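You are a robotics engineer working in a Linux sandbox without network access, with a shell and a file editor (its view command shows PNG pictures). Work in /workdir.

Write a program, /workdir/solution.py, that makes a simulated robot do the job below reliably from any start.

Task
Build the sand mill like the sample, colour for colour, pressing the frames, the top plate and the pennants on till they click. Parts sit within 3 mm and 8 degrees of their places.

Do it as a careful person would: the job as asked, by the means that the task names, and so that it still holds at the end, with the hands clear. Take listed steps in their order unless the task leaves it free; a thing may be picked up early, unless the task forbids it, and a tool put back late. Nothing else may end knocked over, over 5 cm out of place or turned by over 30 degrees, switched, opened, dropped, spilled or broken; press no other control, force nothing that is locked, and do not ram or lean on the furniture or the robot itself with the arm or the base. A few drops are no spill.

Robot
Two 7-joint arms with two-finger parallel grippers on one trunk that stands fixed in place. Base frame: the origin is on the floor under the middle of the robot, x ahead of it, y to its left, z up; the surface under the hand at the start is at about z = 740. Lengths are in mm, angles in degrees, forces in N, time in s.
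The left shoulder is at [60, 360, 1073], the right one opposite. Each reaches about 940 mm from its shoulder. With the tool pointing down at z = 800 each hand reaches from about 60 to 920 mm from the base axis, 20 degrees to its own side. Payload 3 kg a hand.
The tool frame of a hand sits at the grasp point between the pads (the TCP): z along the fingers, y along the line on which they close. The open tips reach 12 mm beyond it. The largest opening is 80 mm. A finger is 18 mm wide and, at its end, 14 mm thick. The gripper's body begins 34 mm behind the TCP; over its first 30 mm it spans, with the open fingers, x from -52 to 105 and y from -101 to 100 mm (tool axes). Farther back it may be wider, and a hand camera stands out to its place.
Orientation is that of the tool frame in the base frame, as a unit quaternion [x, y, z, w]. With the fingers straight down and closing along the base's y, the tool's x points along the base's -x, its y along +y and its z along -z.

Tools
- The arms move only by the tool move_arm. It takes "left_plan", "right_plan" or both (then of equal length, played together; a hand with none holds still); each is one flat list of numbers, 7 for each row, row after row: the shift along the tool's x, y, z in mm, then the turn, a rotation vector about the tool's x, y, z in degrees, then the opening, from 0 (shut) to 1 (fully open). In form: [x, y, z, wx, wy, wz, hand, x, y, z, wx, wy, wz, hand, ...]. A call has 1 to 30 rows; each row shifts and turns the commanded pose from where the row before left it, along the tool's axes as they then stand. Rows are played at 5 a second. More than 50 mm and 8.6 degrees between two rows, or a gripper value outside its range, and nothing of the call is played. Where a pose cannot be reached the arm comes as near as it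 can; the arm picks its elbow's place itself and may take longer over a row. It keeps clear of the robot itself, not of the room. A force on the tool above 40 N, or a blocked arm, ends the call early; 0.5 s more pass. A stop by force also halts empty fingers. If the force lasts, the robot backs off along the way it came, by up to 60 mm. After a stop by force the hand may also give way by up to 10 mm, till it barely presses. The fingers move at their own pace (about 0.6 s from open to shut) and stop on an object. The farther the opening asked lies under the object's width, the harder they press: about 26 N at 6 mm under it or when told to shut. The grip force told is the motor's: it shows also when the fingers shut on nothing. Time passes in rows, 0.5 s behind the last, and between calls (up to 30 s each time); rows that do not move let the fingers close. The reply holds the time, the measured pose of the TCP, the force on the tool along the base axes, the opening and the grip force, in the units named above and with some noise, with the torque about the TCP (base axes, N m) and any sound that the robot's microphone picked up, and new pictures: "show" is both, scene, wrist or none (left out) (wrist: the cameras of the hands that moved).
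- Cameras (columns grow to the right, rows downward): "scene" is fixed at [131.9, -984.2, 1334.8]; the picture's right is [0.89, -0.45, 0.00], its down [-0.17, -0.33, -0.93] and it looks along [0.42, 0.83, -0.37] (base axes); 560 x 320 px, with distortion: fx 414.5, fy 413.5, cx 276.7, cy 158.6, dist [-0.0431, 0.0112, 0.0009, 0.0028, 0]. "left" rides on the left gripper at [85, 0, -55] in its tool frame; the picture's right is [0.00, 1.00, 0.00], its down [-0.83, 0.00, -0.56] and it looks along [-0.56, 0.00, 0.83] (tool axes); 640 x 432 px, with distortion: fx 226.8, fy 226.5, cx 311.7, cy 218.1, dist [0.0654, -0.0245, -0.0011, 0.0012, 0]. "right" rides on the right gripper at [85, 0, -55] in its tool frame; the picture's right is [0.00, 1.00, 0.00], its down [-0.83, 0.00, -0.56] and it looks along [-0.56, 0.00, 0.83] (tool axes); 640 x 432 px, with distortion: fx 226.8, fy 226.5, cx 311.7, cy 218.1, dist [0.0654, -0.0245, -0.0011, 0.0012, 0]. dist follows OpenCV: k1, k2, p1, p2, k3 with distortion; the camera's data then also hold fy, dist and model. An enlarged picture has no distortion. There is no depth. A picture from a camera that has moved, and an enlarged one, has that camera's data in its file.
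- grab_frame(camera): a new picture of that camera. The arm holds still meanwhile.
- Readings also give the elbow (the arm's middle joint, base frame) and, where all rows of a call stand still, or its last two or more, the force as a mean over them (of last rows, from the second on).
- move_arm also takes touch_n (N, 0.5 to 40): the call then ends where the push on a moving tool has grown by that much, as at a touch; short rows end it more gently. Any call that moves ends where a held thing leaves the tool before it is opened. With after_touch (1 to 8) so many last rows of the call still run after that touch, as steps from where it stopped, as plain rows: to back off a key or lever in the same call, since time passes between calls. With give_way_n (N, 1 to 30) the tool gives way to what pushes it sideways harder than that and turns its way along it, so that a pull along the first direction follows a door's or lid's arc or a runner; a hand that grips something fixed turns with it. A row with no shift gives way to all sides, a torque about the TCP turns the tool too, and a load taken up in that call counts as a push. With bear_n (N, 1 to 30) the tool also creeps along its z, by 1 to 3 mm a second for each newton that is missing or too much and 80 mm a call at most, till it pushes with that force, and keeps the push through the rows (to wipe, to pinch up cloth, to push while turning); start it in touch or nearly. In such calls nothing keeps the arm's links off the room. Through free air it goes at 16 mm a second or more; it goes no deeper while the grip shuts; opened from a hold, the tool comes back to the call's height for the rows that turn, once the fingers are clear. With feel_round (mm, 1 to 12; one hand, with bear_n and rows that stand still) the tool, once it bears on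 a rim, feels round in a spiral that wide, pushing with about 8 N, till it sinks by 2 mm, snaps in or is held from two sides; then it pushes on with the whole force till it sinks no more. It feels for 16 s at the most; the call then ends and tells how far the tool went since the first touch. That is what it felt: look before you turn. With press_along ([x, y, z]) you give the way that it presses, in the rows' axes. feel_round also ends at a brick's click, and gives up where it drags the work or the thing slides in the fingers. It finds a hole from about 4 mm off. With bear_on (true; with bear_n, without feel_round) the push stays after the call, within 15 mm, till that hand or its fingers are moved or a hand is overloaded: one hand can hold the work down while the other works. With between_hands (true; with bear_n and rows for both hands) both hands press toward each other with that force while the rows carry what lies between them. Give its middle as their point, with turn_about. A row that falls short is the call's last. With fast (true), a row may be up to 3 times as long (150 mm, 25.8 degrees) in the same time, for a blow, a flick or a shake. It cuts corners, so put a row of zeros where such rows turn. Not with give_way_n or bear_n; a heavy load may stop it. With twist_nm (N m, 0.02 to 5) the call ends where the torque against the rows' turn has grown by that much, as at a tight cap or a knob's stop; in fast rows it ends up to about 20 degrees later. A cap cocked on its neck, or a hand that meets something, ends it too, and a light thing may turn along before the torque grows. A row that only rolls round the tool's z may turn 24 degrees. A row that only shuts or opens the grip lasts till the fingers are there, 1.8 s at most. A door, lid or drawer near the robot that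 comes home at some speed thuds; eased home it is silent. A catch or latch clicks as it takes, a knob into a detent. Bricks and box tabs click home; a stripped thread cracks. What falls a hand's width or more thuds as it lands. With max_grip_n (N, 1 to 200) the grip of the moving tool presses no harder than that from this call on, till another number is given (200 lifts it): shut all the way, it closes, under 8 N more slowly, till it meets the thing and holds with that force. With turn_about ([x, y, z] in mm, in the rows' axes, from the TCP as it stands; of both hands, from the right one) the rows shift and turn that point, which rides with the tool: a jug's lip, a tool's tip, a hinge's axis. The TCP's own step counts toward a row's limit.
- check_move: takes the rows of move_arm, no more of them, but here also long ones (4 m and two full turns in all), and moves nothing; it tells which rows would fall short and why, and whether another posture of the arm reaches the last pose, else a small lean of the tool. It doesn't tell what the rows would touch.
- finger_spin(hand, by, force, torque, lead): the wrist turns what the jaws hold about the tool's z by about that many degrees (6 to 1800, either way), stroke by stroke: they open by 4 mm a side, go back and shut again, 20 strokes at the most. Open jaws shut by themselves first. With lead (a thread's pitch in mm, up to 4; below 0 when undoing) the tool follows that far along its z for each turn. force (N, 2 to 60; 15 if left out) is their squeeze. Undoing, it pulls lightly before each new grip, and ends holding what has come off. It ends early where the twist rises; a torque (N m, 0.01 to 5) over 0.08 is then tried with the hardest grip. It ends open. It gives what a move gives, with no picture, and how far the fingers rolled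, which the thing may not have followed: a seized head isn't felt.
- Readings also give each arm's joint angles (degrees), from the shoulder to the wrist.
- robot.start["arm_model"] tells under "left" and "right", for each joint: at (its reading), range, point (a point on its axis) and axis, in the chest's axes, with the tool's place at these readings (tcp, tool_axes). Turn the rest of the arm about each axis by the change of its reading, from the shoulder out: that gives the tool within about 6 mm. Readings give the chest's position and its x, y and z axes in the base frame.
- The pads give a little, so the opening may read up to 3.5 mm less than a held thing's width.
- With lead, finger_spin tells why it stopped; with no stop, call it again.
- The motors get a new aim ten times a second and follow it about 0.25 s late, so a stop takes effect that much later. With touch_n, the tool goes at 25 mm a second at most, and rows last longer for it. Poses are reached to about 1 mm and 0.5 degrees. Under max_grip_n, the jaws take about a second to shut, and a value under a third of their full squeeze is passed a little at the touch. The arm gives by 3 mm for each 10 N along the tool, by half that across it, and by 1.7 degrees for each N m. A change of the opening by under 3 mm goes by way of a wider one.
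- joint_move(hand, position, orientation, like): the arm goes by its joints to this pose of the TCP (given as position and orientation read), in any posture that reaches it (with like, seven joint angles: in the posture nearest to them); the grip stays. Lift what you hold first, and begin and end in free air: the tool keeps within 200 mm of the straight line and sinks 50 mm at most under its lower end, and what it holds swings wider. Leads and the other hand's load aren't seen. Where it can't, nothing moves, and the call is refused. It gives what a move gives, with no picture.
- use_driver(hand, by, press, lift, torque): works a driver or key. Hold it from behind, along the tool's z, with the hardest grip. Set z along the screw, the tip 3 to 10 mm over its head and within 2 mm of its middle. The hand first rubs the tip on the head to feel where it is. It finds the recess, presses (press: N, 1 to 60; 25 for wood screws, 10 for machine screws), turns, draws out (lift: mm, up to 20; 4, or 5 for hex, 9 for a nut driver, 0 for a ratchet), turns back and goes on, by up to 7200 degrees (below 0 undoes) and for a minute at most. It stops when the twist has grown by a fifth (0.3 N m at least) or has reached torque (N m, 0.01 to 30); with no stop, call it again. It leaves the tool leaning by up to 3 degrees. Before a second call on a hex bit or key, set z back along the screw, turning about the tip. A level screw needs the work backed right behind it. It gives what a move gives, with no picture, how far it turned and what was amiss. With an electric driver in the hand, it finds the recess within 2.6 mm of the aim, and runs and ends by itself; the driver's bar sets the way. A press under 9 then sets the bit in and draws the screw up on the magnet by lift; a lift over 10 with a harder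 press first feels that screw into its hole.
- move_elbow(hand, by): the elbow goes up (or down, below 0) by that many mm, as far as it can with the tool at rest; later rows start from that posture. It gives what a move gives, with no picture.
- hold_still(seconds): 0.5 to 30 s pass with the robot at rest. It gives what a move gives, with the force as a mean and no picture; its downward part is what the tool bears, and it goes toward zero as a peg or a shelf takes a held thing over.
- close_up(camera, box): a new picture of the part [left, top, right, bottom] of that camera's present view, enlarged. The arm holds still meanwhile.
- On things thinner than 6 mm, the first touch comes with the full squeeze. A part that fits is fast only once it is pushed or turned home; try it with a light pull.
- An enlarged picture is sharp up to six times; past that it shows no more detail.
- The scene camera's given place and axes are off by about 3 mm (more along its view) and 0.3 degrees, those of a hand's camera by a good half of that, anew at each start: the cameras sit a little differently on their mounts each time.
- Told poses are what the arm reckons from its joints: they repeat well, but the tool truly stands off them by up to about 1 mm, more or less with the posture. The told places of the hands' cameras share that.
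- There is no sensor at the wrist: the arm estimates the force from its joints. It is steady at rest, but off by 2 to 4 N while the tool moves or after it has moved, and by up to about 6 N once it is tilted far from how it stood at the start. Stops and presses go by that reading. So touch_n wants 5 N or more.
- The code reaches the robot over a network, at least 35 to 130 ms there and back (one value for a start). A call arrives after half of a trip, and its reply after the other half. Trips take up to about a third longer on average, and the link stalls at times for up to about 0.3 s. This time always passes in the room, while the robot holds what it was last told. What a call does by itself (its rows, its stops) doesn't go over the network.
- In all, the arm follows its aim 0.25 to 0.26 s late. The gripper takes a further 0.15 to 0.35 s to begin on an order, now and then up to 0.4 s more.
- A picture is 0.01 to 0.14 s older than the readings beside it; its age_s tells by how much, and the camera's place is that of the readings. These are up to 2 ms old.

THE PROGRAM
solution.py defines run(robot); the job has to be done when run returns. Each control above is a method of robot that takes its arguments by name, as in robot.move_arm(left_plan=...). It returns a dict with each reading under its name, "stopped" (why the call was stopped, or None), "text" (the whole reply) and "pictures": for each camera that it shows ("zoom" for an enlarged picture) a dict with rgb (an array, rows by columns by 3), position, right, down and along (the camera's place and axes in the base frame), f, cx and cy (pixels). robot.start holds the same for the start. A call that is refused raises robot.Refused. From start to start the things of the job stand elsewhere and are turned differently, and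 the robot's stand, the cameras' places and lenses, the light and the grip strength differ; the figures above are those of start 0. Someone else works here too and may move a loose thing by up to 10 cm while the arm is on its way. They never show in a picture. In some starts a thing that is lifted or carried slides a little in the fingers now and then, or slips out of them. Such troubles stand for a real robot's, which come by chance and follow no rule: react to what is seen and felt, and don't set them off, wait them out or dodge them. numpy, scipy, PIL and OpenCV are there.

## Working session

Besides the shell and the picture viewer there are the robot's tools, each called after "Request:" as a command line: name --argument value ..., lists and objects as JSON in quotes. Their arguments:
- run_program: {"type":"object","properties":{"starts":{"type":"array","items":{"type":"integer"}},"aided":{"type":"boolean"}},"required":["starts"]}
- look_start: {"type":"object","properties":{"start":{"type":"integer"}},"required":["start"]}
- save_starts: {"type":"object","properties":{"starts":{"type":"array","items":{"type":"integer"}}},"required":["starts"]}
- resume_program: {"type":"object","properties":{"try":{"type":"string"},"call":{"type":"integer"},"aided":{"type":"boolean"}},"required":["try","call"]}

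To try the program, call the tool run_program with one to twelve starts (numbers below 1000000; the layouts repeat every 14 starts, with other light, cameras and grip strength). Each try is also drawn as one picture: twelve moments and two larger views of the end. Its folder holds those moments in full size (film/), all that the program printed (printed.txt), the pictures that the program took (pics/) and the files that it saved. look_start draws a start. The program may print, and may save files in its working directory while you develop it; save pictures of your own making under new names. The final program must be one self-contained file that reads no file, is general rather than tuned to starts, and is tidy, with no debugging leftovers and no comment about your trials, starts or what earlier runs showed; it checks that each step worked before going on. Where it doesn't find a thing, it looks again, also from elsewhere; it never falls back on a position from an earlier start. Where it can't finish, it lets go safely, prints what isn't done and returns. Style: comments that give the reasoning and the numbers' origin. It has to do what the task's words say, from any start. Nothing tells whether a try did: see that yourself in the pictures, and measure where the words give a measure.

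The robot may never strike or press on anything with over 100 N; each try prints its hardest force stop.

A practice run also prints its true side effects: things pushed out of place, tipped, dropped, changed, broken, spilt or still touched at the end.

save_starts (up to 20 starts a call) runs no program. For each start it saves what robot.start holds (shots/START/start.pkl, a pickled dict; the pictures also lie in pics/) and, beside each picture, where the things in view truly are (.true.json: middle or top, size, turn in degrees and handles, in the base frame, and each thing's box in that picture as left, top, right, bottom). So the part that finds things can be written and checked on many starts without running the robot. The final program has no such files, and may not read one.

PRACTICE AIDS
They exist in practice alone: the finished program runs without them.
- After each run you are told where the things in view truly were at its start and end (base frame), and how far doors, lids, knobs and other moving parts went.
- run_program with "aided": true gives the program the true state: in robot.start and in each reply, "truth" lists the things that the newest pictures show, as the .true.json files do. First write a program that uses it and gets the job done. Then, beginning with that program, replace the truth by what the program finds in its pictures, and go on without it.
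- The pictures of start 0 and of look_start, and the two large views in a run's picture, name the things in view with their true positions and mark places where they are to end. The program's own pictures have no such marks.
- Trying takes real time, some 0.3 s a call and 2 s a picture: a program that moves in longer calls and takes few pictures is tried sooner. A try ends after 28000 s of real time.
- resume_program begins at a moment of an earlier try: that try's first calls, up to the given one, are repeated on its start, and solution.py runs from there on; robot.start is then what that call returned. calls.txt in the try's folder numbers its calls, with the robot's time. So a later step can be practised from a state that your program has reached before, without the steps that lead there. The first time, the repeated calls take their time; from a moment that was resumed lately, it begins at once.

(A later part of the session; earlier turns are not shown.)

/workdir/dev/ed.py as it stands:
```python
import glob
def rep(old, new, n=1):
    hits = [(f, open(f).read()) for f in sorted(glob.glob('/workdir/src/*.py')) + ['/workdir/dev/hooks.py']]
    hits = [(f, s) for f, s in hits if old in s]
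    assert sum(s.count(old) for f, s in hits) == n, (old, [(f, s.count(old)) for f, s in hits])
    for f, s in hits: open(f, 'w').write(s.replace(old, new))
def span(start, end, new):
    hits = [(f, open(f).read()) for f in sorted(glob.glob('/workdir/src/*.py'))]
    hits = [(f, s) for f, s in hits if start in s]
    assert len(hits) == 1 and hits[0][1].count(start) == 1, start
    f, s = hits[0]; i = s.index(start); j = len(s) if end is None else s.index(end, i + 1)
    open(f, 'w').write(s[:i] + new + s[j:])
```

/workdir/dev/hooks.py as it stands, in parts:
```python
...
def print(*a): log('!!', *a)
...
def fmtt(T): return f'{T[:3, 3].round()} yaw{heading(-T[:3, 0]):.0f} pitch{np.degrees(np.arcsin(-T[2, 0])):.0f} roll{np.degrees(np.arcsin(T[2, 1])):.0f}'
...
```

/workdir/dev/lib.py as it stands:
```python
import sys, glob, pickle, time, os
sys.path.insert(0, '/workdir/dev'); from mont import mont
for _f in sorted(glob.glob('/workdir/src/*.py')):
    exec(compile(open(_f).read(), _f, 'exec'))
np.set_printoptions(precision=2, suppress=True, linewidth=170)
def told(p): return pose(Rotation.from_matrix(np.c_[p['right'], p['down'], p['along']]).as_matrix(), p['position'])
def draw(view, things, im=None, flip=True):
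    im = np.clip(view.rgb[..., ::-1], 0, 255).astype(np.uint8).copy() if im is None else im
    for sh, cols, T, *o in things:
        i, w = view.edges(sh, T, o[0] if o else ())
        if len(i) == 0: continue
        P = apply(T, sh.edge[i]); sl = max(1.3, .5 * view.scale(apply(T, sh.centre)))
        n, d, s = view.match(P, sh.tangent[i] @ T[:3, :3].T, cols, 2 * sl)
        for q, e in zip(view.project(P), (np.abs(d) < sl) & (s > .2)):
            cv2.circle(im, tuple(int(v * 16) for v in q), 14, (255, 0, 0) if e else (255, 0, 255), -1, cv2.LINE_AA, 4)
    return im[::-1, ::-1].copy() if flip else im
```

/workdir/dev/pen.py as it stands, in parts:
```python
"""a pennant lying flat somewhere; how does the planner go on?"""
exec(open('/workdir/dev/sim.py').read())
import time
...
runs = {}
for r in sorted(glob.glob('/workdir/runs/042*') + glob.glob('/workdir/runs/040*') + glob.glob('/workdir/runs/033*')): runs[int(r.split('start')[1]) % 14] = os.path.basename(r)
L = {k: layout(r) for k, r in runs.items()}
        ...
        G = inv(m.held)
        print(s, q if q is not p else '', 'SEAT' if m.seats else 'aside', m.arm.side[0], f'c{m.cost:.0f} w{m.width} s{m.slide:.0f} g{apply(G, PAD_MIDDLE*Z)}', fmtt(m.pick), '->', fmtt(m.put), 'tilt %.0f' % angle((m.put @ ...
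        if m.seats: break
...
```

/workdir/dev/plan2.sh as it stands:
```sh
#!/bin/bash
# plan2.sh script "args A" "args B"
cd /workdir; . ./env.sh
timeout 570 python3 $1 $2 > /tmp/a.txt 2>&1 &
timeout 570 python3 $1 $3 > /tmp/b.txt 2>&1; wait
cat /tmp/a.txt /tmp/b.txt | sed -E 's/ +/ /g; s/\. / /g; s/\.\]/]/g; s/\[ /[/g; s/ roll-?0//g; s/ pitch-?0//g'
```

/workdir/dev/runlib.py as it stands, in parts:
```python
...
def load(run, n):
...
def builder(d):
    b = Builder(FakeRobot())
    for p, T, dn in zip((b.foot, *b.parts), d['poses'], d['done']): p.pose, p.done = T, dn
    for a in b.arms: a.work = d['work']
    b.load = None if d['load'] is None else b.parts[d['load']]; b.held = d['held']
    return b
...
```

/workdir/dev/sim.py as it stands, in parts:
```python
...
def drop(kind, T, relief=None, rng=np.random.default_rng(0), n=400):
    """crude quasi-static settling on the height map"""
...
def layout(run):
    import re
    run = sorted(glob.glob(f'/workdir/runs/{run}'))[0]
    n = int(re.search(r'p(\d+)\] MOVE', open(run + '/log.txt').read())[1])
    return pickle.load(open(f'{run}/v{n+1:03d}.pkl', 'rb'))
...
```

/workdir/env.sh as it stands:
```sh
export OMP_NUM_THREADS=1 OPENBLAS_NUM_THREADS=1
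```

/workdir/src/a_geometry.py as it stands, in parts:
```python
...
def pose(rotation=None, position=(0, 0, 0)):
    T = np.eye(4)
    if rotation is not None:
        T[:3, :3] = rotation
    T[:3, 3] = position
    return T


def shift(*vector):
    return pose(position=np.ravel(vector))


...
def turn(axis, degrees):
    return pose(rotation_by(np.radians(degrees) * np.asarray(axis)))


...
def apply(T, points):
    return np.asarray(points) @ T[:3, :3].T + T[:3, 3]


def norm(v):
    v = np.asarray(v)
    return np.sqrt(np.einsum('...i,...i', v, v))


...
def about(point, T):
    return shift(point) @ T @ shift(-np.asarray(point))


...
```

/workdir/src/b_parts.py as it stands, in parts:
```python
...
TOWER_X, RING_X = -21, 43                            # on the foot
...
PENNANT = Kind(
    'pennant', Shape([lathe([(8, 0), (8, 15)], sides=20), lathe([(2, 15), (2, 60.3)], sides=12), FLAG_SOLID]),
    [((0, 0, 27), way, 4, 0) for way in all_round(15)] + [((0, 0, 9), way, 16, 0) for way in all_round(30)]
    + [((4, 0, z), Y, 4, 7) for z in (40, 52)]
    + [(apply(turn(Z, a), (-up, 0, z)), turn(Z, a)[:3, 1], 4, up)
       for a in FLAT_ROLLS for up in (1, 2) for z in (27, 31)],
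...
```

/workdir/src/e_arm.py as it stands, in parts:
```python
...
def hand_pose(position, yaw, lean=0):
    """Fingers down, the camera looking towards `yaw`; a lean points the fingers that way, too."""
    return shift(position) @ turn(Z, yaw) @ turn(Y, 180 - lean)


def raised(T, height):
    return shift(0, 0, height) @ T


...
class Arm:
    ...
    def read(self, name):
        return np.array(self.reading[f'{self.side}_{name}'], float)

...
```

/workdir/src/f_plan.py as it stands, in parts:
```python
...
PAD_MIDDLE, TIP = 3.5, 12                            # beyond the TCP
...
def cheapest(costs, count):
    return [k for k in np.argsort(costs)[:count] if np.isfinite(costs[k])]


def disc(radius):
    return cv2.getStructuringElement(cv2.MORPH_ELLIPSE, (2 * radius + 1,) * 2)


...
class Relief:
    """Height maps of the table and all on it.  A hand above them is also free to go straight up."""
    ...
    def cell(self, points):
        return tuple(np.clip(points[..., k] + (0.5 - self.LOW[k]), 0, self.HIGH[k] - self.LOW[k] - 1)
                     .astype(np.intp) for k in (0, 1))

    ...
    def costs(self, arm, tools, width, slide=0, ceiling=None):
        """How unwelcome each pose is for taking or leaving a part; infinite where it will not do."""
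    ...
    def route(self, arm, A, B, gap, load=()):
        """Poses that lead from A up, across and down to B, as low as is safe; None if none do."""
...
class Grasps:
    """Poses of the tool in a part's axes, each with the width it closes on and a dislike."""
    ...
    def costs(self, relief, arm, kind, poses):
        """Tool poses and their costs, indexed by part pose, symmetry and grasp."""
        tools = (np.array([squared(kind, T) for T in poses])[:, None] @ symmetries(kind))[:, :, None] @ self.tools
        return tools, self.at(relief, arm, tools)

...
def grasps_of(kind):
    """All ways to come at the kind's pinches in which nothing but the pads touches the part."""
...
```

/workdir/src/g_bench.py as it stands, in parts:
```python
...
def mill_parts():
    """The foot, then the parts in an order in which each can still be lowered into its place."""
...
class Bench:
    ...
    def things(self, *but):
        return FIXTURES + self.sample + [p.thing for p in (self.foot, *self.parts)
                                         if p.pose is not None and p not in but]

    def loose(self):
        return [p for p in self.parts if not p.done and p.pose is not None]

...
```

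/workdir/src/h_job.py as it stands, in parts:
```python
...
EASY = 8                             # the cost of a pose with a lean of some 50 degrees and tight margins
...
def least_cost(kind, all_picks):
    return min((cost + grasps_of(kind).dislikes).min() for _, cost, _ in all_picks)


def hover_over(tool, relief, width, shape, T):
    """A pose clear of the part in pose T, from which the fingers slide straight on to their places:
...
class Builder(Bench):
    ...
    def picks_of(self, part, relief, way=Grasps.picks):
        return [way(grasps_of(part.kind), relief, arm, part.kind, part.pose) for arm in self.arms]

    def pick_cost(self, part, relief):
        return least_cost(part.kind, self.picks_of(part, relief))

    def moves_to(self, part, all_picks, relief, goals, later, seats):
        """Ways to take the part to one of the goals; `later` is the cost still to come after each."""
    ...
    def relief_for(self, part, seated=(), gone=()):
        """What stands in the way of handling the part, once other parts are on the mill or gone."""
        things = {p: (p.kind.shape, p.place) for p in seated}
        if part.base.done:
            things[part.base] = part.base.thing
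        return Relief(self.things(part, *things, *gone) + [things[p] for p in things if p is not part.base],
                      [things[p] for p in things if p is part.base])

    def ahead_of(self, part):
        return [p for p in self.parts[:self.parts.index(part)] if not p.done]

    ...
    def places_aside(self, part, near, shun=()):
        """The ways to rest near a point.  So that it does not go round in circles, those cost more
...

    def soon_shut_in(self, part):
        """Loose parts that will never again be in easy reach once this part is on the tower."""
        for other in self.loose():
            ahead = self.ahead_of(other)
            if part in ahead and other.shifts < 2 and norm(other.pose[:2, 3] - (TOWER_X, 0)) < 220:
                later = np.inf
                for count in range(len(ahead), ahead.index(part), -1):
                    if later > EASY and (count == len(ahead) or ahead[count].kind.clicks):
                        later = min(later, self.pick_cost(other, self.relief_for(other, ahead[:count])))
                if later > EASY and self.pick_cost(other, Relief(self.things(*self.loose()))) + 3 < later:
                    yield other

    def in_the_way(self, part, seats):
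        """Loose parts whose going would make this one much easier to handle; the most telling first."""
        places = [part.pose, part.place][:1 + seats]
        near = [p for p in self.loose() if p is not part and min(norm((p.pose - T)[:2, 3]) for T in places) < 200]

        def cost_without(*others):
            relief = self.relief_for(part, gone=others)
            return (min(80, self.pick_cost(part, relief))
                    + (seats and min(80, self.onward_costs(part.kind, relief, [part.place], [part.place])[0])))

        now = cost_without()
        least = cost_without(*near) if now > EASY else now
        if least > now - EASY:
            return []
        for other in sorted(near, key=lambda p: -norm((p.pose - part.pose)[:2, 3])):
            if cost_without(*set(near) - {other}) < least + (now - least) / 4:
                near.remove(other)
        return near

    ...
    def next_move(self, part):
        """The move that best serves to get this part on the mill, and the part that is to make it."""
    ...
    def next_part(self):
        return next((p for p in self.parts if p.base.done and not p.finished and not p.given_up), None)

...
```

```bash
cd /workdir && . ./env.sh && cat dev/sim.py | head -40; cat > dev/l3.py <<'EOF'
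exec(open('/workdir/dev/sim.py').read())
np.set_printoptions(precision=0, suppress=True)
rng = np.random.default_rng(int(sys.argv[1]))
d0 = load('049_start311', 36)[1]
for it in range(int(sys.argv[2])):
    d = dict(d0); d['poses'] = [T if k == 0 else shift(*rng.normal(0, 1.0, 2), 0) @ T @ turn(Z, rng.normal(0, 2)) for k, T in enumerate(d0['poses'])]
    b = builder(d); p = min(b.parts[-2:], key=lambda p: norm(p.pose[:2, 3] - (91, 77)))
    print(it, p.pose[:2, 3], end=' ')
    for n in (2, 4, 6, 8):
        ahead = b.parts[:n]; picks = b.picks_of(p, b.relief_for(p, ahead)); G = grasps_of(PENNANT)
        c, s, side, w, T = min((((c + G.dislikes).min(), s.ravel()[(c + G.dislikes).argmin()], a.side[0], G.widths[(c + G.dislikes).argmin() % len(G.widths)], t.reshape(-1, 4, 4)[(c + G.dislikes).argmin()]) for a, (t, c, s) in zip(b.arms, picks)), key=first)
        print(f'| n{n} c{c:.0f}', f'{side} w{w} s{s:.0f}' + fmtt(T).split(']')[1].replace('roll-0', '').replace('roll0', '') if c < np.inf else '', end=' ')
    print(flush=True)
EOF
dev/plan2.sh dev/l3.py "0 8" "1 8"
```

```text
"""kinematic stand-in for the robot, to try the planner offline"""
exec(open('/workdir/dev/runlib.py').read())
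COM = {FRAME:(0,0,24), WHEEL:(0,0,0), PLATE:(0,0,5), PAN:(0,0,5), PAIL:(0,0,12), HOPPER:(0,0,24), SIEVE:(0,0,6), PENNANT:(1,0,17)}
def drop(kind, T, relief=None, rng=np.random.default_rng(0), n=400):
    """crude quasi-static settling on the height map"""
    P = kind.shape.points[::3] - COM[kind]; c = apply(T, COM[kind]); R = T[:3,:3]
    def h(R, c):
        Q = P @ R.T + c * (1,1,0); f = floor_z(Q)
        if relief is not None: f = np.maximum(f, relief.fill[relief.cell(Q)])
        return (f - Q[:,2]).max()
    z = h(R, c)
    for k in range(n):
        s = rng.choice([.004,.02,.06]); R2 = rotation_by(rng.normal(0, s, 3) * (1,1,.2)) @ R; c2 = c + rng.normal(0, 25*s, 3); z2 = h(R2, c2)
        if z2 + .08 * norm((c2-c)[:2]) < z: R, c, z = R2, c2, z2
    return pose(R, np.r_[c[:2], z] - R @ COM[kind])
class Sim(Builder):
    verbose = True
    def __init__(s, d):
        super().__init__(FakeRobot()); s.rows = 0; s.moves = []
        for p, T, dn in zip((s.foot, *s.parts), d['poses'], d['done']): p.pose, p.done = T, dn
        for a in s.arms:
            a.work = d['work']; a.play = functools.partial(s.play, a); a.wait = lambda t: None; s.play(a, [a.rest])
        s.arm = s.arms[0]
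    def play(s, a, poses, **o):
        T = a.aim = poses[-1]; B = a.work @ T; s.rows += len(poses) + 3
        a.reading[a.side+'_position'] = B[:3,3]; a.reading[a.side+'_orientation'] = Rotation.from_matrix(B[:3,:3]).as_quat()
        a.reading[a.side+'_finger_gap'] = max(a.opening, s.w - .5) if s.load and a is s.arm else a.opening
    def measure(s, part):
        if s.fresh: part.pose = drop(part.kind, part.pose)
        s.fresh = True
    def measure_held(s): pass
    def measure_base(s, b): pass
    def look_round(s, *a): pass
    def check(s, part): part.pose = part.place
    def search(s, part): raise Trouble('not found')
    def lower(s, kind, target): s.arm.go(target); s.arm.clicks += kind.clicks; return True
    def carry_out(s, part, m):
        s.w = m.width; s.fresh = False; s.moves.append((part, m))
        if s.verbose and (s.verbose > 1 or not m.seats or m.cost > 8): print(f'  {time.process_time():.0f}s', part, 'seat' if m.seats else 'ASIDE', m.arm.side, 'c%.1f w%.0f s%.0f' % (m.cost, m.width, m.slide), fmtt(m.pick), '->', fmtt(m.put))
        super().carry_out(part, m)
0 [92 77] | n2 c16 r w4 s0 yaw47 pitch25 | n4 c21 r w4 s0 yaw68 pitch35 | n6 c43 r w4 s0 yaw62 pitch30 | n8 c147 r w4 s19 yaw159 pitch-5 
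1 [93 77] | n2 c16 r w4 s0 yaw50 pitch25 | n4 c47 r w4 s0 yaw64 pitch35 | n6 c70 r w4 s19 yaw170 pitch-10 roll-20 | n8 c144 r w4 s19 yaw162 pitch-10 roll-10 
2 [92 77] | n2 c16 r w4 s0 yaw47 pitch25 | n4 c20 r w4 s0 yaw68 pitch35 | n6 c43 r w4 s0 yaw62 pitch30 | n8 cinf 
3 [92 77] | n2 c20 r w4 s0 yaw66 pitch30 | n4 c20 r w4 s0 yaw66 pitch30 | n6 c20 r w4 s0 yaw-121 pitch-20 | n8 cinf 
4 [91 75] | n2 c16 l w4 s0 yaw65 pitch30 | n4 c16 l w4 s0 yaw65 pitch30 | n6 c17 r w4 s0 yaw65 pitch25 | n8 cinf 
5 [91 76] | n2 c19 r w4 s0 yaw66 pitch30 | n4 c19 r w4 s0 yaw66 pitch30 | n6 c20 r w4 s0 yaw66 pitch25 | n8 cinf 
6 [92 76] | n2 c19 r w4 s0 yaw66 pitch30 | n4 c19 r w4 s0 yaw66 pitch30 | n6 c20 r w4 s0 yaw66 pitch25 | n8 cinf 
7 [92 77] | n2 c20 r w4 s0 yaw68 pitch30 | n4 c20 r w4 s0 yaw68 pitch30 | n6 c37 r w4 s0 yaw62 pitch30 | n8 cinf 
0 [94 78] | n2 c16 r w4 s0 yaw48 pitch25 | n4 c22 r w4 s0 yaw62 pitch30 | n6 c47 r w4 s0 yaw62 pitch30 | n8 cinf 
1 [91 78] | n2 c16 r w4 s0 yaw47 pitch25 | n4 c20 r w4 s0 yaw-112 pitch-35 | n6 c21 r w4 s0 yaw-119 pitch-20 | n8 cinf 
2 [92 77] | n2 c13 r w4 s0 yaw48 pitch25 | n4 c21 r w4 s0 yaw-111 pitch-35 | n6 c18 r w4 s0 yaw62 pitch25 | n8 c147 r w4 s19 yaw160 pitch-5 
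3 [93 77] | n2 c20 r w4 s0 yaw65 pitch30 | n4 c20 r w4 s0 yaw65 pitch30 | n6 c21 r w4 s0 yaw-122 pitch-20 | n8 cinf 
4 [92 77] | n2 c13 r w4 s0 yaw49 pitch25 | n4 c21 r w4 s0 yaw70 pitch35 | n6 c21 r w4 s0 yaw63 pitch30 | n8 c144 r w4 s19 yaw161 pitch-10 roll-10 
5 [91 76] | n2 c20 r w4 s0 yaw-112 pitch-30 | n4 c20 r w4 s0 yaw-112 pitch-30 | n6 c21 r w4 s0 yaw-119 pitch-20 | n8 cinf 
6 [92 78] | n2 c15 r w4 s0 yaw60 pitch25 | n4 c21 r w4 s0 yaw-121 pitch-20 | n6 c21 r w4 s0 yaw-121 pitch-20 | n8 cinf 
7 [93 77] | n2 c16 r w4 s0 yaw47 pitch25 | n4 c21 r w4 s0 yaw61 pitch30 | n6 c46 r w4 s0 yaw61 pitch30 | n8 c148 r w4 s19 yaw159 pitch-10 
```

```bash
cd /workdir && . ./env.sh && sed -n 40,60p dev/sim.py; cat > dev/whole.py <<'EOF'
"""the planner alone over a whole job, with noisy poses"""
exec(open('/workdir/dev/sim.py').read())
np.set_printoptions(precision=0, suppress=True)
seed = int(sys.argv[1])
runs = {}
for r in sorted(glob.glob('/workdir/runs/042*') + glob.glob('/workdir/runs/040*') + glob.glob('/workdir/runs/033*')): runs[int(r.split('start')[1]) % 14] = os.path.basename(r)
def relief_of(b, p):
    relief=Relief(b.things(p)); relief.fill=cv2.morphologyEx(relief.tops,cv2.MORPH_CLOSE,disc(2)); return relief
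for n, w in enumerate(map(int, sys.argv[2:])):
    rng = np.random.default_rng([seed, w, n])
    d = dict(layout(runs[w])); d['load'] = None
    d['poses'] = [T if k == 0 else shift(*rng.normal(0, 1.0, 2), 0) @ about(T[:3, 3], turn(Z, rng.normal(0, 1.5))) @ T for k, T in enumerate(d['poses'])]
    d['work'] = d['work'] @ shift(*rng.normal(0, 1, 2), 0)
    b = builder(d); b.use = lambda a: setattr(b, 'arm', a); t = time.time()
    for a in b.arms:
        B = a.work@a.rest; a.reading[a.side+'_position']=B[:3,3]; a.reading[a.side+'_orientation'] = Rotation.from_matrix(B[:3,:3]).as_quat(); a.aim=a.tool
    out = []
    for step in range(30):
        p = b.next_part()
        if p is None: break
        try: q, m = b.next_move(p)
        except Trouble: out.append(f'NONE {p}'); p.troubles['x'] = 9; continue
        if not m.seats or m.cost > 10:
            out.append(f"{b.parts.index(p)}:{q.colours[-1][:3]}{q.kind.name[:3].title()} {'S' if m.seats else 'a'}{m.cost:.0f}" + (f' s{m.slide:.0f}' if m.slide else '') + f' w{m.width:.0f}')
        if m.seats: q.pose = q.place; q.done = q.pressed = True
        else: q.pose = drop(q.kind, m.put @ m.held, relief_of(b, q), rng, 300); q.shifted_from.append(m.pick @ m.held)
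    print(f'L{w} {step}m {time.time() - t:.0f}s', ' | '.join(out), flush=True)
EOF
grep -n "exec\|src" dev/lib.py | head -3
(timeout 2400 python3 dev/whole.py 0 0 1 2 3 4 5 6 > /tmp/wa.txt 2>&1 &) ; (timeout 2400 python3 dev/whole.py 0 7 8 9 10 11 12 13 > /tmp/wb.txt 2>&1 &) ; sleep 560; cat /tmp/wa.txt /tmp/wb.txt
```

```text
        super().carry_out(part, m)
def layout(run):
    import re
    run = sorted(glob.glob(f'/workdir/runs/{run}'))[0]
    n = int(re.search(r'p(\d+)\] MOVE', open(run + '/log.txt').read())[1])
    return pickle.load(open(f'{run}/v{n+1:03d}.pkl', 'rb'))
def truth_layout(s):
    import json
    T = {}
    for f in glob.glob(f'/workdir/shots/{s}/pics/*.true.json'):
        d = json.load(open(f)); d = d if isinstance(d, list) else d['things']
        for t in d: T[(t['name'], tuple(t['centre']))] = t
    S = [t for t in T.values() if t['name'] == 'sample mill'][0]
    W = shift(*S['centre'][:2], 752) @ turn(Z, S['yaw']) @ shift(-190, -78, 0); poses = [pose()]; ts = list(T.values())
    for p in mill_parts()[1:]:
        t = [t for t in ts if t['name'].startswith(p.colours[-1]) and t['name'].endswith(p.kind.name)][0]; ts.remove(t)
        c = apply(inv(W), t['centre']); R = turn(Z, t['yaw'] - S['yaw'])
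        if p.kind is not WHEEL and t['tilt'] > 3:
            R = turn(X, -t['tilt'] * np.sign(c[1])) @ R if t['tilt'] < 45 else R @ turn(X, t['tilt'])
        P = shift(c) @ R @ shift(-p.kind.shape.centre); poses.append(raised(P, -gap_below(p.kind, P)))
    return dict(poses=poses, done=[True] + [False] * 13, work=W)
3:for _f in sorted(glob.glob('/workdir/src/*.py')):
4:    exec(compile(open(_f).read(), _f, 'exec'))
L0 16m 27s 2:redFra a14 w12 | 7:oraWhe a8 w36 | 11:redPen a7 w4
L1 14m 16s 7:oraWhe a8 w36
L2 16m 36s 2:redFra a8 w70 | 4:redPen a22 w4 | 7:oraWhe a8 w36
L3 16m 21s 2:redPen a18 w4 | 2:redFra a19 w12 | 7:oraWhe a8 w36
L4 14m 19s 2:bluFra S12 w70 | 7:oraWhe a8 w36
L5 17m 45s 1:redFra a9 w12 | 1:purPai a52 s10 w5 | 6:redPen a34 w16 | 7:oraWhe a8 w36
L6 15m 26s 2:redPen a11 w4 | 4:redFra S19 w12 | 7:oraWhe a8 w36
L7 17m 53s 1:bluFra a6 w70 | 1:redFra a8 w48 | 1:purPai a17 w32 | 4:redPen a15 w4
L8 16m 32s 0:whiPan a14 w50 | 1:purPai S15 w32 | 2:bluFra S18 s-10 w12 | 6:greSie a13 w54 | 7:oraWhe a9 w36
L9 16m 29s 2:redFra a13 w12 | 6:redPen a9 w4 | 7:oraWhe a8 w36
L10 16m 25s 2:redFra a14 w12 | 2:redPen a15 w4 | 7:oraWhe a8 w36
L11 14m 16s 7:oraWhe a8 w36
L12 16m 24s 4:redFra S16 w12 | 7:oraWhe a13 w36 | 11:redPen a21 w4 | 12:redPen a27 w4
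L13 17m 29s 2:redFra a16 w70 | 2:bluFra S12 w12 | 3:yelWhe a7 w41 | 7:oraWhe a8 w36 | 12:redPen a8 w4
```

```bash
cd /workdir && . ./env.sh && dev/plan2.sh dev/whole.py "1 2 2 2 3 3 3 3 3 5 5 5 6 6 6 0 0" "1 7 7 7 8 8 8 9 9 10 10 12 12 12 13 13"
```

```text
L2 16m 38s 2:redFra a8 w70 | 4:redPen a19 w4 | 7:oraWhe a8 w36
L2 16m 33s 2:redFra a8 w70 | 4:redPen a18 w4 | 7:oraWhe a8 w36
L2 16m 33s 2:redFra a9 w70 | 4:redPen a19 w4 | 7:oraWhe a8 w36
L3 15m 24s 4:redFra S17 w70 | 6:redPen a26 w4 | 7:oraWhe a8 w36
L3 15m 21s 2:redPen a27 w4 | 4:redFra S17 w70 | 7:oraWhe a8 w36 | 10:greSie S11 w54
L3 15m 19s 2:redPen a27 w4 | 4:redFra S17 w70 | 7:oraWhe a8 w36
L3 15m 21s 4:redPen a24 w4 | 4:redFra S16 w70 | 7:oraWhe a8 w36
L3 16m 29s 4:redFra a19 w12 | 6:redPen a196 s34 w4 | 7:oraWhe a8 w36
L5 17m 40s 1:redFra a9 w12 | 1:purPai a51 s10 w5 | 6:redPen a31 w16 | 7:oraWhe a8 w36
L5 17m 40s 1:redFra a9 w12 | 1:purPai a58 s19 w5 | 6:redPen a34 w16 | 7:oraWhe a8 w36
L5 17m 40s 1:redFra a9 w12 | 1:purPai a51 s10 w5 | 6:redPen a34 w16 | 7:oraWhe a8 w36
L6 15m 24s 2:redPen a11 w4 | 4:redFra S18 w12 | 7:oraWhe a8 w36
L6 15m 24s 2:redPen a11 w4 | 4:redFra S18 w12 | 7:oraWhe a8 w36
L6 15m 24s 2:redPen a11 w4 | 4:redFra S18 w12 | 7:oraWhe a8 w36
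L0 16m 20s 2:redFra a14 w12 | 7:oraWhe a8 w36 | 11:redPen a7 w4
L0 16m 22s 2:redFra a15 w12 | 7:oraWhe a8 w36 | 11:redPen a8 w4
L7 17m 52s 1:bluFra a6 w70 | 1:redFra a9 w12 | 1:purPai a28 s-10 w32 | 4:redPen a14 w4
L7 17m 47s 1:bluFra a6 w70 | 1:redFra a8 w48 | 1:purPai a17 w32 | 4:redPen a20 w4
L7 18m 45s 1:bluFra a6 w70 | 1:redFra a9 w12 | 1:purPai a17 w32 | 4:redPen a17 w4 | 5:pinWhe a6 w41
L8 17m 29s 0:purPai a21 w32 | 0:whiPan a9 w50 | 2:bluFra S18 s-19 w12 | 4:greSie a11 w54 | 7:oraWhe a9 w36
L8 16m 28s 0:whiPan a13 w50 | 1:purPai S14 w32 | 2:bluFra S19 s-10 w12 | 4:greSie a13 w54 | 7:oraWhe a9 w36
L8 16m 28s 0:whiPan a17 w50 | 1:purPai S14 w32 | 2:bluFra S19 s-19 w12 | 6:greSie a13 w54 | 7:oraWhe a11 w36
L9 16m 27s 4:redFra a22 w12 | 6:redPen a12 w4 | 7:oraWhe a8 w36
L9 16m 26s 2:redFra a13 w12 | 6:redPen a15 w4 | 7:oraWhe a8 w36
L10 15m 21s 2:redPen a17 w4 | 4:redFra S13 w12 | 7:oraWhe a8 w36
L10 16m 22s 2:redFra a16 w12 | 2:redPen a17 w4 | 7:oraWhe a8 w36
L12 16m 22s 4:redFra S16 w12 | 7:oraWhe a14 w36 | 8:redPen a11 w4 | 12:redPen a27 w4
L12 17m 22s 2:redFra a18 w12 | 7:oraWhe a9 w36 | 11:redPen a21 w4 | 12:redPen a27 w4
L12 16m 21s 4:redFra S18 w12 | 6:oraWhe a11 w36 | 11:redPen a14 w4 | 12:redPen a27 w4
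L13 15m 24s 2:bluFra S12 w12 | 4:redFra S16 w12 | 7:oraWhe a8 w36 | 12:redPen a8 w4
L13 17m 28s 2:redFra a16 w70 | 2:bluFra S12 w12 | 3:yelWhe a7 w41 | 7:oraWhe a8 w36 | 12:redPen a9 w4
```

```bash
cd /workdir && . ./env.sh && cat > /tmp/e.py <<'EOF'
exec(open('dev/ed.py').read())
span('''    def soon_shut_in(self, part):''', '''    def in_the_way(self''', '''    def soon_shut_in(self, part):
        """Loose parts that will never again be in easy reach once this part is on the tower.

        One that will have to be moved before its turn anyway goes as soon as waiting gains nothing.
        """
        for other in self.loose():
            ahead = self.ahead_of(other)
            if part in ahead and other.shifts < 2 and norm(other.pose[:2, 3] - (TOWER_X, 0)) < 220:
                in_turn = later = self.pick_cost(other, self.relief_for(other, ahead))
                for count in range(len(ahead) - 1, ahead.index(part), -1):
                    if later > EASY and ahead[count].kind.clicks:
                        later = min(later, self.pick_cost(other, self.relief_for(other, ahead[:count])))
                if later > EASY and (
                        self.pick_cost(other, Relief(self.things(*self.loose()))) + 3 < later
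                        or self.pick_cost(other, Relief(self.things(other))) < min(later + 3, in_turn - EASY)):
                    yield other

''')
EOF
python3 /tmp/e.py; grep -n -A3 "yield other" src/h_job.py; dev/plan2.sh dev/whole.py "1 2 2 2 3 3 3 3 3 5 5 5 6 6 6 0 0" "1 7 7 7 8 8 8 9 9 10 10 12 12 12 13 13"
```

```text
201:                    yield other
202-
203-    def in_the_way(self, part, seats):
204-        """Loose parts whose going would make this one much easier to handle; the most telling first."""
L2 16m 38s 2:redFra a8 w70 | 2:redPen a18 w4 | 7:oraWhe a8 w36
L2 16m 31s 2:redFra a8 w70 | 2:redPen a15 w4 | 7:oraWhe a8 w36
L2 16m 30s 2:redFra a9 w70 | 2:redPen a15 w4 | 7:oraWhe a8 w36
L3 15m 20s 2:redPen a24 w4 | 4:redFra S17 w70 | 7:oraWhe a8 w36
L3 15m 22s 2:redPen a27 w4 | 4:redFra S17 w70 | 7:oraWhe a8 w36 | 10:greSie S11 w54
L3 15m 20s 2:redPen a27 w4 | 4:redFra S17 w70 | 7:oraWhe a8 w36
L3 15m 20s 2:redPen a24 w4 | 4:redFra S17 w70 | 7:oraWhe a8 w36
L3 15m 19s 2:redPen a25 w4 | 4:redFra S17 w70 | 7:oraWhe a8 w36
L5 17m 42s 1:redFra a9 w12 | 1:purPai a51 s10 w5 | 6:redPen a31 w16 | 7:oraWhe a8 w36
L5 17m 41s 1:redFra a9 w12 | 1:purPai a58 s19 w5 | 6:redPen a34 w16 | 7:oraWhe a8 w36
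L5 17m 39s 1:redFra a9 w12 | 1:purPai a51 s10 w5 | 6:redPen a34 w16 | 7:oraWhe a8 w36
L6 15m 24s 2:redPen a11 w4 | 4:redFra S18 w12 | 7:oraWhe a8 w36
L6 15m 25s 2:redPen a11 w4 | 4:redFra S18 w12 | 7:oraWhe a8 w36
L6 15m 27s 2:redPen a11 w4 | 4:redFra S18 w12 | 7:oraWhe a8 w36
L0 16m 22s 2:redFra a14 w12 | 7:oraWhe a8 w36 | 11:redPen a7 w4
L0 16m 22s 2:redFra a15 w12 | 7:oraWhe a8 w36 | 11:redPen a8 w4
L7 17m 54s 1:bluFra a6 w70 | 1:redFra a9 w12 | 1:purPai a28 s-10 w32 | 4:redPen a14 w4
L7 17m 45s 1:bluFra a6 w70 | 1:redFra a8 w48 | 1:purPai a17 w32 | 4:redPen a20 w4
L7 18m 42s 1:bluFra a6 w70 | 1:redFra a9 w12 | 1:purPai a17 w32 | 2:redPen a14 w4 | 5:pinWhe a6 w41
L8 17m 29s 0:purPai a21 w32 | 0:whiPan a9 w50 | 2:bluFra S18 s-19 w12 | 4:greSie a11 w54 | 7:oraWhe a9 w36
L8 16m 28s 0:whiPan a13 w50 | 1:purPai S14 w32 | 2:bluFra S19 s-10 w12 | 4:greSie a13 w54 | 7:oraWhe a9 w36
L8 16m 28s 0:whiPan a17 w50 | 1:purPai S14 w32 | 2:bluFra S19 s-19 w12 | 6:greSie a13 w54 | 7:oraWhe a11 w36
L9 16m 28s 4:redFra a22 w12 | 6:redPen a12 w4 | 7:oraWhe a8 w36
L9 16m 26s 2:redFra a13 w12 | 4:redPen a13 w4 | 7:oraWhe a10 w36
L10 15m 21s 2:redPen a17 w4 | 4:redFra S13 w12 | 7:oraWhe a8 w36
L10 16m 22s 2:redFra a16 w12 | 2:redPen a17 w4 | 7:oraWhe a8 w36
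L12 16m 23s 4:redFra S16 w12 | 7:oraWhe a14 w36 | 8:redPen a11 w4 | 12:redPen a27 w4
L12 17m 23s 2:redFra a18 w12 | 7:oraWhe a9 w36 | 11:redPen a21 w4 | 12:redPen a27 w4
L12 16m 23s 4:redFra S18 w12 | 6:oraWhe a11 w36 | 11:redPen a14 w4 | 12:redPen a27 w4
L13 15m 27s 2:bluFra S12 w12 | 4:redFra S16 w12 | 7:oraWhe a8 w36 | 12:redPen a8 w4
L13 17m 29s 2:redFra a16 w70 | 2:bluFra S12 w12 | 3:yelWhe a7 w41 | 7:oraWhe a8 w36 | 12:redPen a9 w4
```

```bash
cd /workdir && . ./env.sh && cat dev/mc.py; ls -la /tmp/mc*.pkl; dev/plan2.sh dev/mc.py "11 110" "12 110" | grep "NONE\|^[0-9]* [0-9]* [0-9]*$"
```

```text
exec(open('/workdir/dev/sim.py').read())
import time
np.set_printoptions(precision=0, suppress=True)
seed,N=int(sys.argv[1]),int(sys.argv[2]); rng=np.random.default_rng(seed)
ds=[load(r,40)[1] for r in ('031_start53','031_start55','031_start43','031_start46')]
res=[]
for it in range(N):
    w=rng.integers(4); d=dict(ds[w]); k=rng.integers(13); parts=mill_parts()
    d['poses']=[p.design if i<=k else None for i,p in enumerate(parts)]; d['done']=[i<=k for i in range(14)]; d['load']=None
    b=builder(d); p=b.parts[k]; b.use=lambda a: setattr(b,'arm',a)
    for a in b.arms: a.reading[a.side+'_position']=(a.work@a.rest)[:3,3]; a.aim=a.tool
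    relief=Relief(b.things()); relief.fill=cv2.morphologyEx(relief.tops,cv2.MORPH_CLOSE,disc(2))
    while True:
        xy=rng.normal((-20,20),(90,70))
        if not (-150<xy[1]<165 and -280<xy[0]<300): continue
        T=drop(p.kind,pose(Rotation.random(random_state=rng).as_matrix(),(*xy,100)),relief,rng,900)
        if gap_below(p.kind,T)<6: break
    p.pose=T; t=time.time()
    c=b.pick_cost(p,relief); c2=np.nan
    ok=True
    if c>25:
        c2=least_cost(p.kind,b.picks_of(p,relief,Grasps.skewed_picks))
        try: m=b.next_move(p)[1]
        except Trouble: ok=False
        print(it,'w',w,p,'centre',apply(T,p.kind.shape.centre),'z',(T[:3,2]*10),'x',T[:3,0]*10,'pick %.0f skew %.0f'%(c,c2),'OK %.0f'%m.cost if ok else 'NONE','%.0fs'%(time.time()-t),flush=True)
    res.append((ok,w,k,T))
print(np.mean([r[0] for r in res])); pickle.dump(res,open(f'/tmp/mc{seed}.pkl','wb'))
-rw-r--r-- 1 agent agent 18347 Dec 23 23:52 /tmp/mc1.pkl
-rw-r--r-- 1 agent agent 24407 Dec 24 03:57 /tmp/mc11.pkl
-rw-r--r-- 1 agent agent 18347 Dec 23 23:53 /tmp/mc2.pkl
-rw-r--r-- 1 agent agent 52944 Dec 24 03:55 /tmp/mcm1.pkl
0 w 0 purple pail centre [102 117 14] z [2 10 1] x [3 -2 9] pick inf skew inf NONE 6s
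4 w 0 red pennant centre [68 21 14] z [8 -6 -2] x [4 2 9] pick inf skew inf NONE 6s
5 w 3 red pennant centre [33 43 8] z [10 -1 2] x [2 6 -8] pick inf skew inf NONE 4s
8 w 0 green sieve centre [90 80 9] z [0 -0 10] x [9 -4 -0] pick inf skew inf NONE 8s
12 w 0 orange wheel centre [-99 155 6] z [7 -7 3] x [-7 -7 -0] pick inf skew inf NONE 8s
20 w 3 white top plate centre [64 137 8] z [-0 2 10] x [9 5 -1] pick inf skew inf NONE 6s
30 w 0 red pennant centre [33 -24 17] z [6 7 5] x [-5 7 -5] pick inf skew inf NONE 5s
33 w 1 red pennant centre [-19 46 8] z [9 3 -1] x [3 -8 4] pick inf skew inf NONE 4s
36 w 3 yellow hopper centre [-41 62 17] z [8 -1 5] x [5 2 -8] pick inf skew inf NONE 10s
37 w 0 red pennant centre [22 -66 8] z [-4 -9 -1] x [-9 3 4] pick inf skew inf NONE 7s
40 w 2 red pennant centre [-114 -13 12] z [-10 2 -1] x [-1 -0 10] pick inf skew inf NONE 11s
41 w 2 white top plate centre [31 155 42] z [2 -9 4] x [1 -3 -9] pick inf skew inf NONE 5s
54 w 0 red pennant centre [-106 21 13] z [10 -1 -1] x [1 0 10] pick 49 skew inf NONE 8s
56 w 0 red pennant centre [90 110 4] z [-1 10 1] x [-5 -0 -8] pick inf skew inf NONE 4s
61 w 3 green sieve centre [9 54 11] z [0 1 10] x [9 -4 0] pick inf skew inf NONE 8s
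65 w 0 yellow hopper centre [72 100 20] z [0 0 10] x [-6 -8 0] pick inf skew inf NONE 11s
68 w 2 yellow hopper centre [-38 108 17] z [-4 -8 5] x [9 -5 -1] pick inf skew inf NONE 8s
69 w 2 red pennant centre [-49 114 8] z [8 6 -2] x [6 -7 5] pick inf skew inf NONE 4s
77 w 0 yellow hopper centre [5 48 17] z [-7 4 5] x [7 2 7] pick inf skew inf NONE 8s
78 w 2 red pennant centre [80 36 5] z [1 10 -1] x [-10 1 -2] pick inf skew inf NONE 4s
84 w 3 white pan centre [131 141 7] z [-1 -4 -9] x [7 6 -3] pick inf skew inf NONE 4s
92 w 3 yellow hopper centre [-20 144 16] z [-0 -3 -9] x [-9 4 -1] pick inf skew inf NONE 8s
98 w 0 red pennant centre [106 21 5] z [10 -3 -0] x [-3 -9 -3] pick inf skew inf NONE 4s
106 w 0 red pennant centre [-10 75 12] z [-7 7 -1] x [-3 -1 10] pick inf skew inf NONE 4s
10 w 0 red pennant centre [14 57 8] z [-2 -9 2] x [-3 -2 -9] pick inf skew inf NONE 6s
13 w 3 red pennant centre [4 50 14] z [-7 -7 -0] x [2 -3 9] pick inf skew inf NONE 4s
15 w 0 red pennant centre [-142 8 9] z [3 -9 -1] x [-9 -3 4] pick 32 skew 23 NONE 9s
22 w 0 white top plate centre [126 22 11] z [-0 1 -10] x [-9 4 0] pick inf skew 53 NONE 9s
26 w 2 orange wheel centre [66 47 18] z [-2 -8 5] x [10 -3 0] pick inf skew inf NONE 9s
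27 w 1 red pennant centre [46 62 5] z [-5 -8 -1] x [-8 5 -3] pick inf skew inf NONE 4s
38 w 3 red pennant centre [68 38 19] z [9 3 0] x [-0 0 10] pick inf skew inf NONE 6s
39 w 2 orange wheel centre [-29 121 18] z [2 5 8] x [-9 4 -0] pick inf skew inf NONE 12s
40 w 1 red pennant centre [-19 119 8] z [-10 -0 -1] x [-1 9 5] pick inf skew inf NONE 5s
45 w 2 red pennant centre [-48 67 5] z [-8 5 -1] x [5 8 -3] pick inf skew inf NONE 5s
56 w 2 white top plate centre [29 82 9] z [2 1 -10] x [-4 9 -0] pick inf skew inf NONE 4s
57 w 0 orange wheel centre [-10 55 18] z [-5 7 4] x [-8 -6 -0] pick inf skew inf NONE 10s
60 w 1 red pennant centre [-2 63 5] z [-10 1 -1] x [1 10 -2] pick inf skew inf NONE 4s
64 w 1 orange wheel centre [37 19 33] z [-7 -4 -6] x [-3 -6 7] pick inf skew inf NONE 9s
81 w 1 yellow hopper centre [-83 137 14] z [-4 9 1] x [-2 0 -10] pick inf skew inf NONE 7s
83 w 1 green frame centre [-65 147 31] z [10 1 -0] x [0 -4 -9] pick inf skew inf NONE 4s
88 w 2 red pennant centre [-9 50 5] z [-8 6 -1] x [-6 -8 -2] pick inf skew inf NONE 4s
89 w 2 green sieve centre [-22 61 9] z [-0 0 10] x [9 4 0] pick inf skew inf NONE 7s
93 w 0 red pennant centre [-35 56 8] z [8 -5 3] x [1 -3 -10] pick inf skew inf NONE 4s
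95 w 1 yellow hopper centre [46 56 17] z [6 6 5] x [2 5 -8] pick inf skew inf NONE 6s
```

```bash
cd /workdir && . ./env.sh && cat > dev/drag.py <<'EOF'
exec(open('/workdir/dev/sim.py').read())
np.set_printoptions(precision=0, suppress=True)
ds=[load(r,40)[1] for r in ('031_start53','031_start55','031_start43','031_start46')]
for it, (ok, w, k, T) in enumerate(pickle.load(open(f'/tmp/mc{sys.argv[1]}.pkl', 'rb'))):
    if ok: continue
    d=dict(ds[w]); parts=mill_parts()
    d['poses']=[p.design if i<=k else None for i,p in enumerate(parts)]; d['done']=[i<=k for i in range(14)]; d['load']=None
    b=builder(d); p=b.parts[k]; b.use=lambda a: setattr(b,'arm',a); p.pose = T; t = time.time()
    for a in b.arms:
        B = a.work@a.rest; a.reading[a.side+'_position']=B[:3,3]; a.reading[a.side+'_orientation'] = Rotation.from_matrix(B[:3,:3]).as_quat(); a.aim=a.tool
    relief, without = Relief(b.things()), Relief(b.things(p))
    P = apply(T, p.kind.shape.points); P = P[P[:, 2] > relief.maps[0][relief.cell(P)] - 1.5]
    P = P[np.unique((P[:, :2] // 12), axis=0, return_index=True)[1]]
    Rs = [hand_pose((0, 0, 0), yaw, lean) @ turn(X, roll) for yaw in range(0, 360, 15) for lean in range(-60, 61, 15) for roll in (-30, -15, 0, 15, 30)]
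    best = []
    for gap in (0, 70):
        hs = np.array([R @ shift(9 * np.sign(R[2, 0].round(2)), (gap / 2 + 12) * np.sign(R[2, 1].round(2)), -TIP) for R in Rs if not gap or abs(R[2, 1]) > .01])
        tools = np.array([shift(c + 3 * Z) for c in P])[:, None] @ hs if len(P) else np.zeros((0, 4, 4))
        tools = tools.reshape(-1, 4, 4)
        for arm in b.arms if len(tools) else ():
            c = without.costs(arm, tools, gap)
            for j in cheapest(c, 6):
                if relief.route(arm, arm.tool, raised(tools[j], 20), gap): best.append((c[j], arm.side[0], gap, fmtt(tools[j]), int((c < 30).sum()))); break
    print(it, p, apply(T, p.kind.shape.centre), len(P), 'c%.0f %s g%d %s n%d' % min(best) if best else 'NONE', '%.0fs' % (time.time() - t), flush=True)
EOF
dev/plan2.sh dev/drag.py 11 12
```

```text
0 purple pail [102 117 14] 11 c6 r g0 [87 105 44] yaw-150 pitch-60 roll-7 n16 1s
4 red pennant [68 21 14] 10 c5 l g70 [58 -17 46] yaw-60 pitch-45 roll-11 n16 0s
5 red pennant [33 43 8] 6 NONE 0s
8 green sieve [90 80 9] 23 NONE 0s
12 orange wheel [-99 155 6] 21 c2 l g70 [-166 138 36] yaw75 pitch30 roll13 n58 0s
20 white top plate [64 137 8] 53 c2 r g70 [-14 80 42] yaw120 roll15 n6 1s
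30 red pennant [33 -24 17] 9 c3 r g70 [72 -49 47] yaw90 pitch30 roll-13 n164 1s
33 red pennant [-19 46 8] 12 NONE 0s
36 yellow hopper [-41 62 17] 22 c3 r g0 [-63 59 29] yaw165 pitch-45 n26 1s
37 red pennant [22 -66 8] 11 c0 r g0 [19 -96 17] yaw120 n1145 1s
40 red pennant [-114 -13 12] 10 c0 l g0 [-129 -3 21] yaw30 pitch15 n432 1s
41 white top plate [31 155 42] 16 NONE 0s
54 red pennant [-106 21 13] 9 c0 l g0 [-132 23 32] yaw30 pitch15 n796 1s
56 red pennant [90 110 4] 9 NONE 0s
61 green sieve [9 54 11] 24 NONE 0s
65 yellow hopper [72 100 20] 25 c5 r g0 [54 82 55] yaw-150 n2 0s
68 yellow hopper [-38 108 17] 21 NONE 0s
69 red pennant [-49 114 8] 10 c29 l g0 [-78 112 37] yaw-60 pitch-15 roll29 n2 0s
77 yellow hopper [5 48 17] 22 NONE 0s
78 red pennant [80 36 5] 11 c3 r g70 [57 -19 41] yaw120 pitch30 roll13 n22 0s
84 white pan [131 141 7] 24 NONE 0s
92 yellow hopper [-20 144 16] 21 c36 l g0 [-33 131 39] yaw75 pitch30 roll-26 n0 0s
98 red pennant [106 21 5] 11 c3 r g70 [176 17 36] yaw90 pitch30 roll-13 n34 0s
106 red pennant [-10 75 12] 9 NONE 0s
10 red pennant [14 57 8] 10 NONE 0s
13 red pennant [4 50 14] 11 NONE 0s
15 red pennant [-142 8 9] 13 c0 l g0 [-146 -14 27] yaw30 n1814 1s
22 white top plate [126 22 11] 53 c0 r g0 [169 -12 32] yaw105 n2224 2s
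26 orange wheel [66 47 18] 19 c3 r g0 [62 48 50] yaw165 n15 0s
27 red pennant [46 62 5] 14 NONE 0s
38 red pennant [68 38 19] 9 NONE 0s
39 orange wheel [-29 121 18] 20 NONE 0s
40 red pennant [-19 119 8] 9 NONE 0s
45 red pennant [-48 67 5] 13 c7 l g0 [-73 73 25] yaw180 pitch-45 n6 0s
56 white top plate [29 82 9] 50 c5 r g70 [-8 89 44] yaw-135 pitch15 roll-14 n11 1s
57 orange wheel [-10 55 18] 21 c6 r g0 [-12 78 51] yaw-135 pitch15 roll-14 n1 1s
60 red pennant [-2 63 5] 11 NONE 0s
64 orange wheel [37 19 33] 16 c4 r g0 [54 32 42] yaw45 roll30 n36 1s
81 yellow hopper [-83 137 14] 17 c6 l g70 [-152 144 58] yaw75 pitch45 roll11 n2 0s
83 green frame [-65 147 31] 33 c4 l g70 [-134 125 99] yaw-90 pitch-45 roll-11 n146 1s
88 red pennant [-9 50 5] 12 NONE 0s
89 green sieve [-22 61 9] 28 c36 l g0 [-54 66 35] yaw165 pitch-60 roll-7 n0 0s
93 red pennant [-35 56 8] 10 c6 l g0 [-70 71 31] yaw180 pitch-60 n21 0s
95 yellow hopper [46 56 17] 20 NONE 0s
```

```bash
cd /workdir && . ./env.sh && cat > dev/case.py <<'EOF'
exec(open('/workdir/dev/sim.py').read())
np.set_printoptions(precision=1, suppress=True)
ds=[load(r,40)[1] for r in ('031_start53','031_start55','031_start43','031_start46')]
def case(seed, it):
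    ok, w, k, T = pickle.load(open(f'/tmp/mc{seed}.pkl', 'rb'))[it]
    d=dict(ds[w]); parts=mill_parts()
    d['poses']=[p.design if i<=k else None for i,p in enumerate(parts)]; d['done']=[i<=k for i in range(14)]; d['load']=None
    b=builder(d); p=b.parts[k]; b.use=lambda a: setattr(b,'arm',a); p.pose = T
    for a in b.arms:
        B = a.work@a.rest; a.reading[a.side+'_position']=B[:3,3]; a.reading[a.side+'_orientation'] = Rotation.from_matrix(B[:3,:3]).as_quat(); a.aim=a.tool
    return b, p
EOF
cat > /tmp/t.py <<'EOF'
exec(open('/workdir/dev/case.py').read())
for s, it in ((12, 15), (11, 37), (11, 40), (11, 54), (12, 22)):
    b, p = case(s, it); G = grasps_of(p.kind); relief = Relief(b.things(p))
    print(it, p, 'base', p.pose[:3, 3], 'z', p.pose[:3, 2], 'x', p.pose[:3, 0])
    for way in (Grasps.picks, Grasps.skewed_picks):
        picks = b.picks_of(p, relief, way)
        for a, (t, c, sl) in zip(b.arms, picks):
            c = c + G.dislikes
            for j in cheapest(c.ravel(), 2):
                i, k = np.unravel_index(j, c.shape)
                span = G.widths[k] + 2 * abs(sl[i, k]); hover = hover_over(t[i, k], Relief(b.things()), span, *p.thing)
                print('  ', way.__name__, a.side, 'n', np.isfinite(c).sum(), 'c%.0f w%d s%d' % (c[i, k], G.widths[k], sl[i, k]), fmtt(t[i, k]), 'route', bool(Relief(b.things()).route(a, a.tool, hover, span + 14)))
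        if least_cost(p.kind, picks) < np.inf:
            print('     moves', [(len(g), len(m), min([x.cost for x in m], default=0) // 1) for g, l in b.places_aside(p, p.pose[:3, 3]) for m in [b.moves_to(p, picks, relief, g, l, False)]])
EOF
python3 /tmp/t.py; sed -n 138,153p src/b_parts.py
```

```text
15 red pennant base [-145.8   39.1    8.7] z [ 0.3 -0.9 -0.1] x [-0.9 -0.3  0.4]
   picks left n 1 c32 w16 s0 [-145.   34.   15.] yaw108 pitch1 roll-6 route True
     moves [(48, 0, 0), (192, 0, 0), (184, 0, 0)]
   skewed_picks left n 3 c23 w16 s4 [-145.   30.   16.] yaw141 pitch-40 roll1 route True
   skewed_picks left n 3 c35 w16 s2 [-143.   29.   16.] yaw122 pitch-25 roll0 route True
     moves [(48, 0, 0), (192, 0, 0), (184, 0, 0)]
37 red pennant base [ 39.1 -40.1   8.9] z [-0.4 -0.9 -0.1] x [-0.9  0.3  0.4]
40 red pennant base [-83.3 -18.6   9.2] z [-1.   0.2 -0.1] x [-0.1 -0.   1. ]
54 red pennant base [-137.    24.8    9.1] z [ 1.  -0.1 -0.1] x [0.1 0.  1. ]
   picks left n 2 c49 w4 s27 [-107.  -10.   18.] yaw170 pitch-53 roll3 route True
   picks left n 2 c63 w4 s0 [-97.  21.  17.] yaw-5 pitch33 roll-3 route True
     moves [(48, 0, 0), (192, 0, 0), (184, 0, 0)]
22 white top plate base [126.4  21.3  19.9] z [-0.   0.1 -1. ] x [-0.9  0.4  0. ]
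   skewed_picks right n 10 c53 w48 s4 [167.   1.  23.] yaw-41 pitch-46 roll4 route True
   skewed_picks right n 10 c54 w48 s4 [170.   0.  20.] yaw-41 pitch-46 roll4 route True
     moves [(8, 0, 0), (48, 0, 0), (168, 50, np.float64(124.0)), (64, 50, np.float64(131.0)), (63, 50, np.float64(133.0))]
               spacing=50)
CORNER_BLOCKS = Shape([block((x0 * a, 74 * a), (y0 * b, 44 * b), (0, 11))
                       for a in SIDES for b in SIDES for x0, y0 in ((52, 37.5), (67.5, 22))])
RAILS = Shape([block((-22, 22), (11 * a, 15 * a), (0, 3.5)) for a in SIDES])
FIXTURES = ([(CORNER_BLOCKS, shift(at)) for at in ((0, 0, 0), SAMPLE_AT)]
            + [(RAILS, shift(x, y, 0)) for x, y in ((-129, 2), (-229, 2), (-206, -81))]
            + [(Shape([block((123, 193), (12, 30), (0, 0.2))]), pose())]        # the sample's label
            + [(Shape([peg(0, 0, 0, 8)]), shift(x, -95, 0)) for x in (164, 227)]
            + [(Shape([lathe([(15, 0), (15, 10), (9, 10), (9, 0.1)], sides=16)]), shift(231, -25, 0))])


def floor_z(points, margin=0.0):
    """Height of the board or the table under each point; the boards count `margin` larger."""
    x, y = points[..., 0], points[..., 1]
    along = ((x > BOARD[0, 0] - margin) & (x < BOARD[1, 0] + margin)) | (x > NEXT_BOARD_X - margin)
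    return np.where(along & (y > BOARD[0, 1] - margin) & (y < BOARD[1, 1] + margin), 0.0, TABLE_Z)
```

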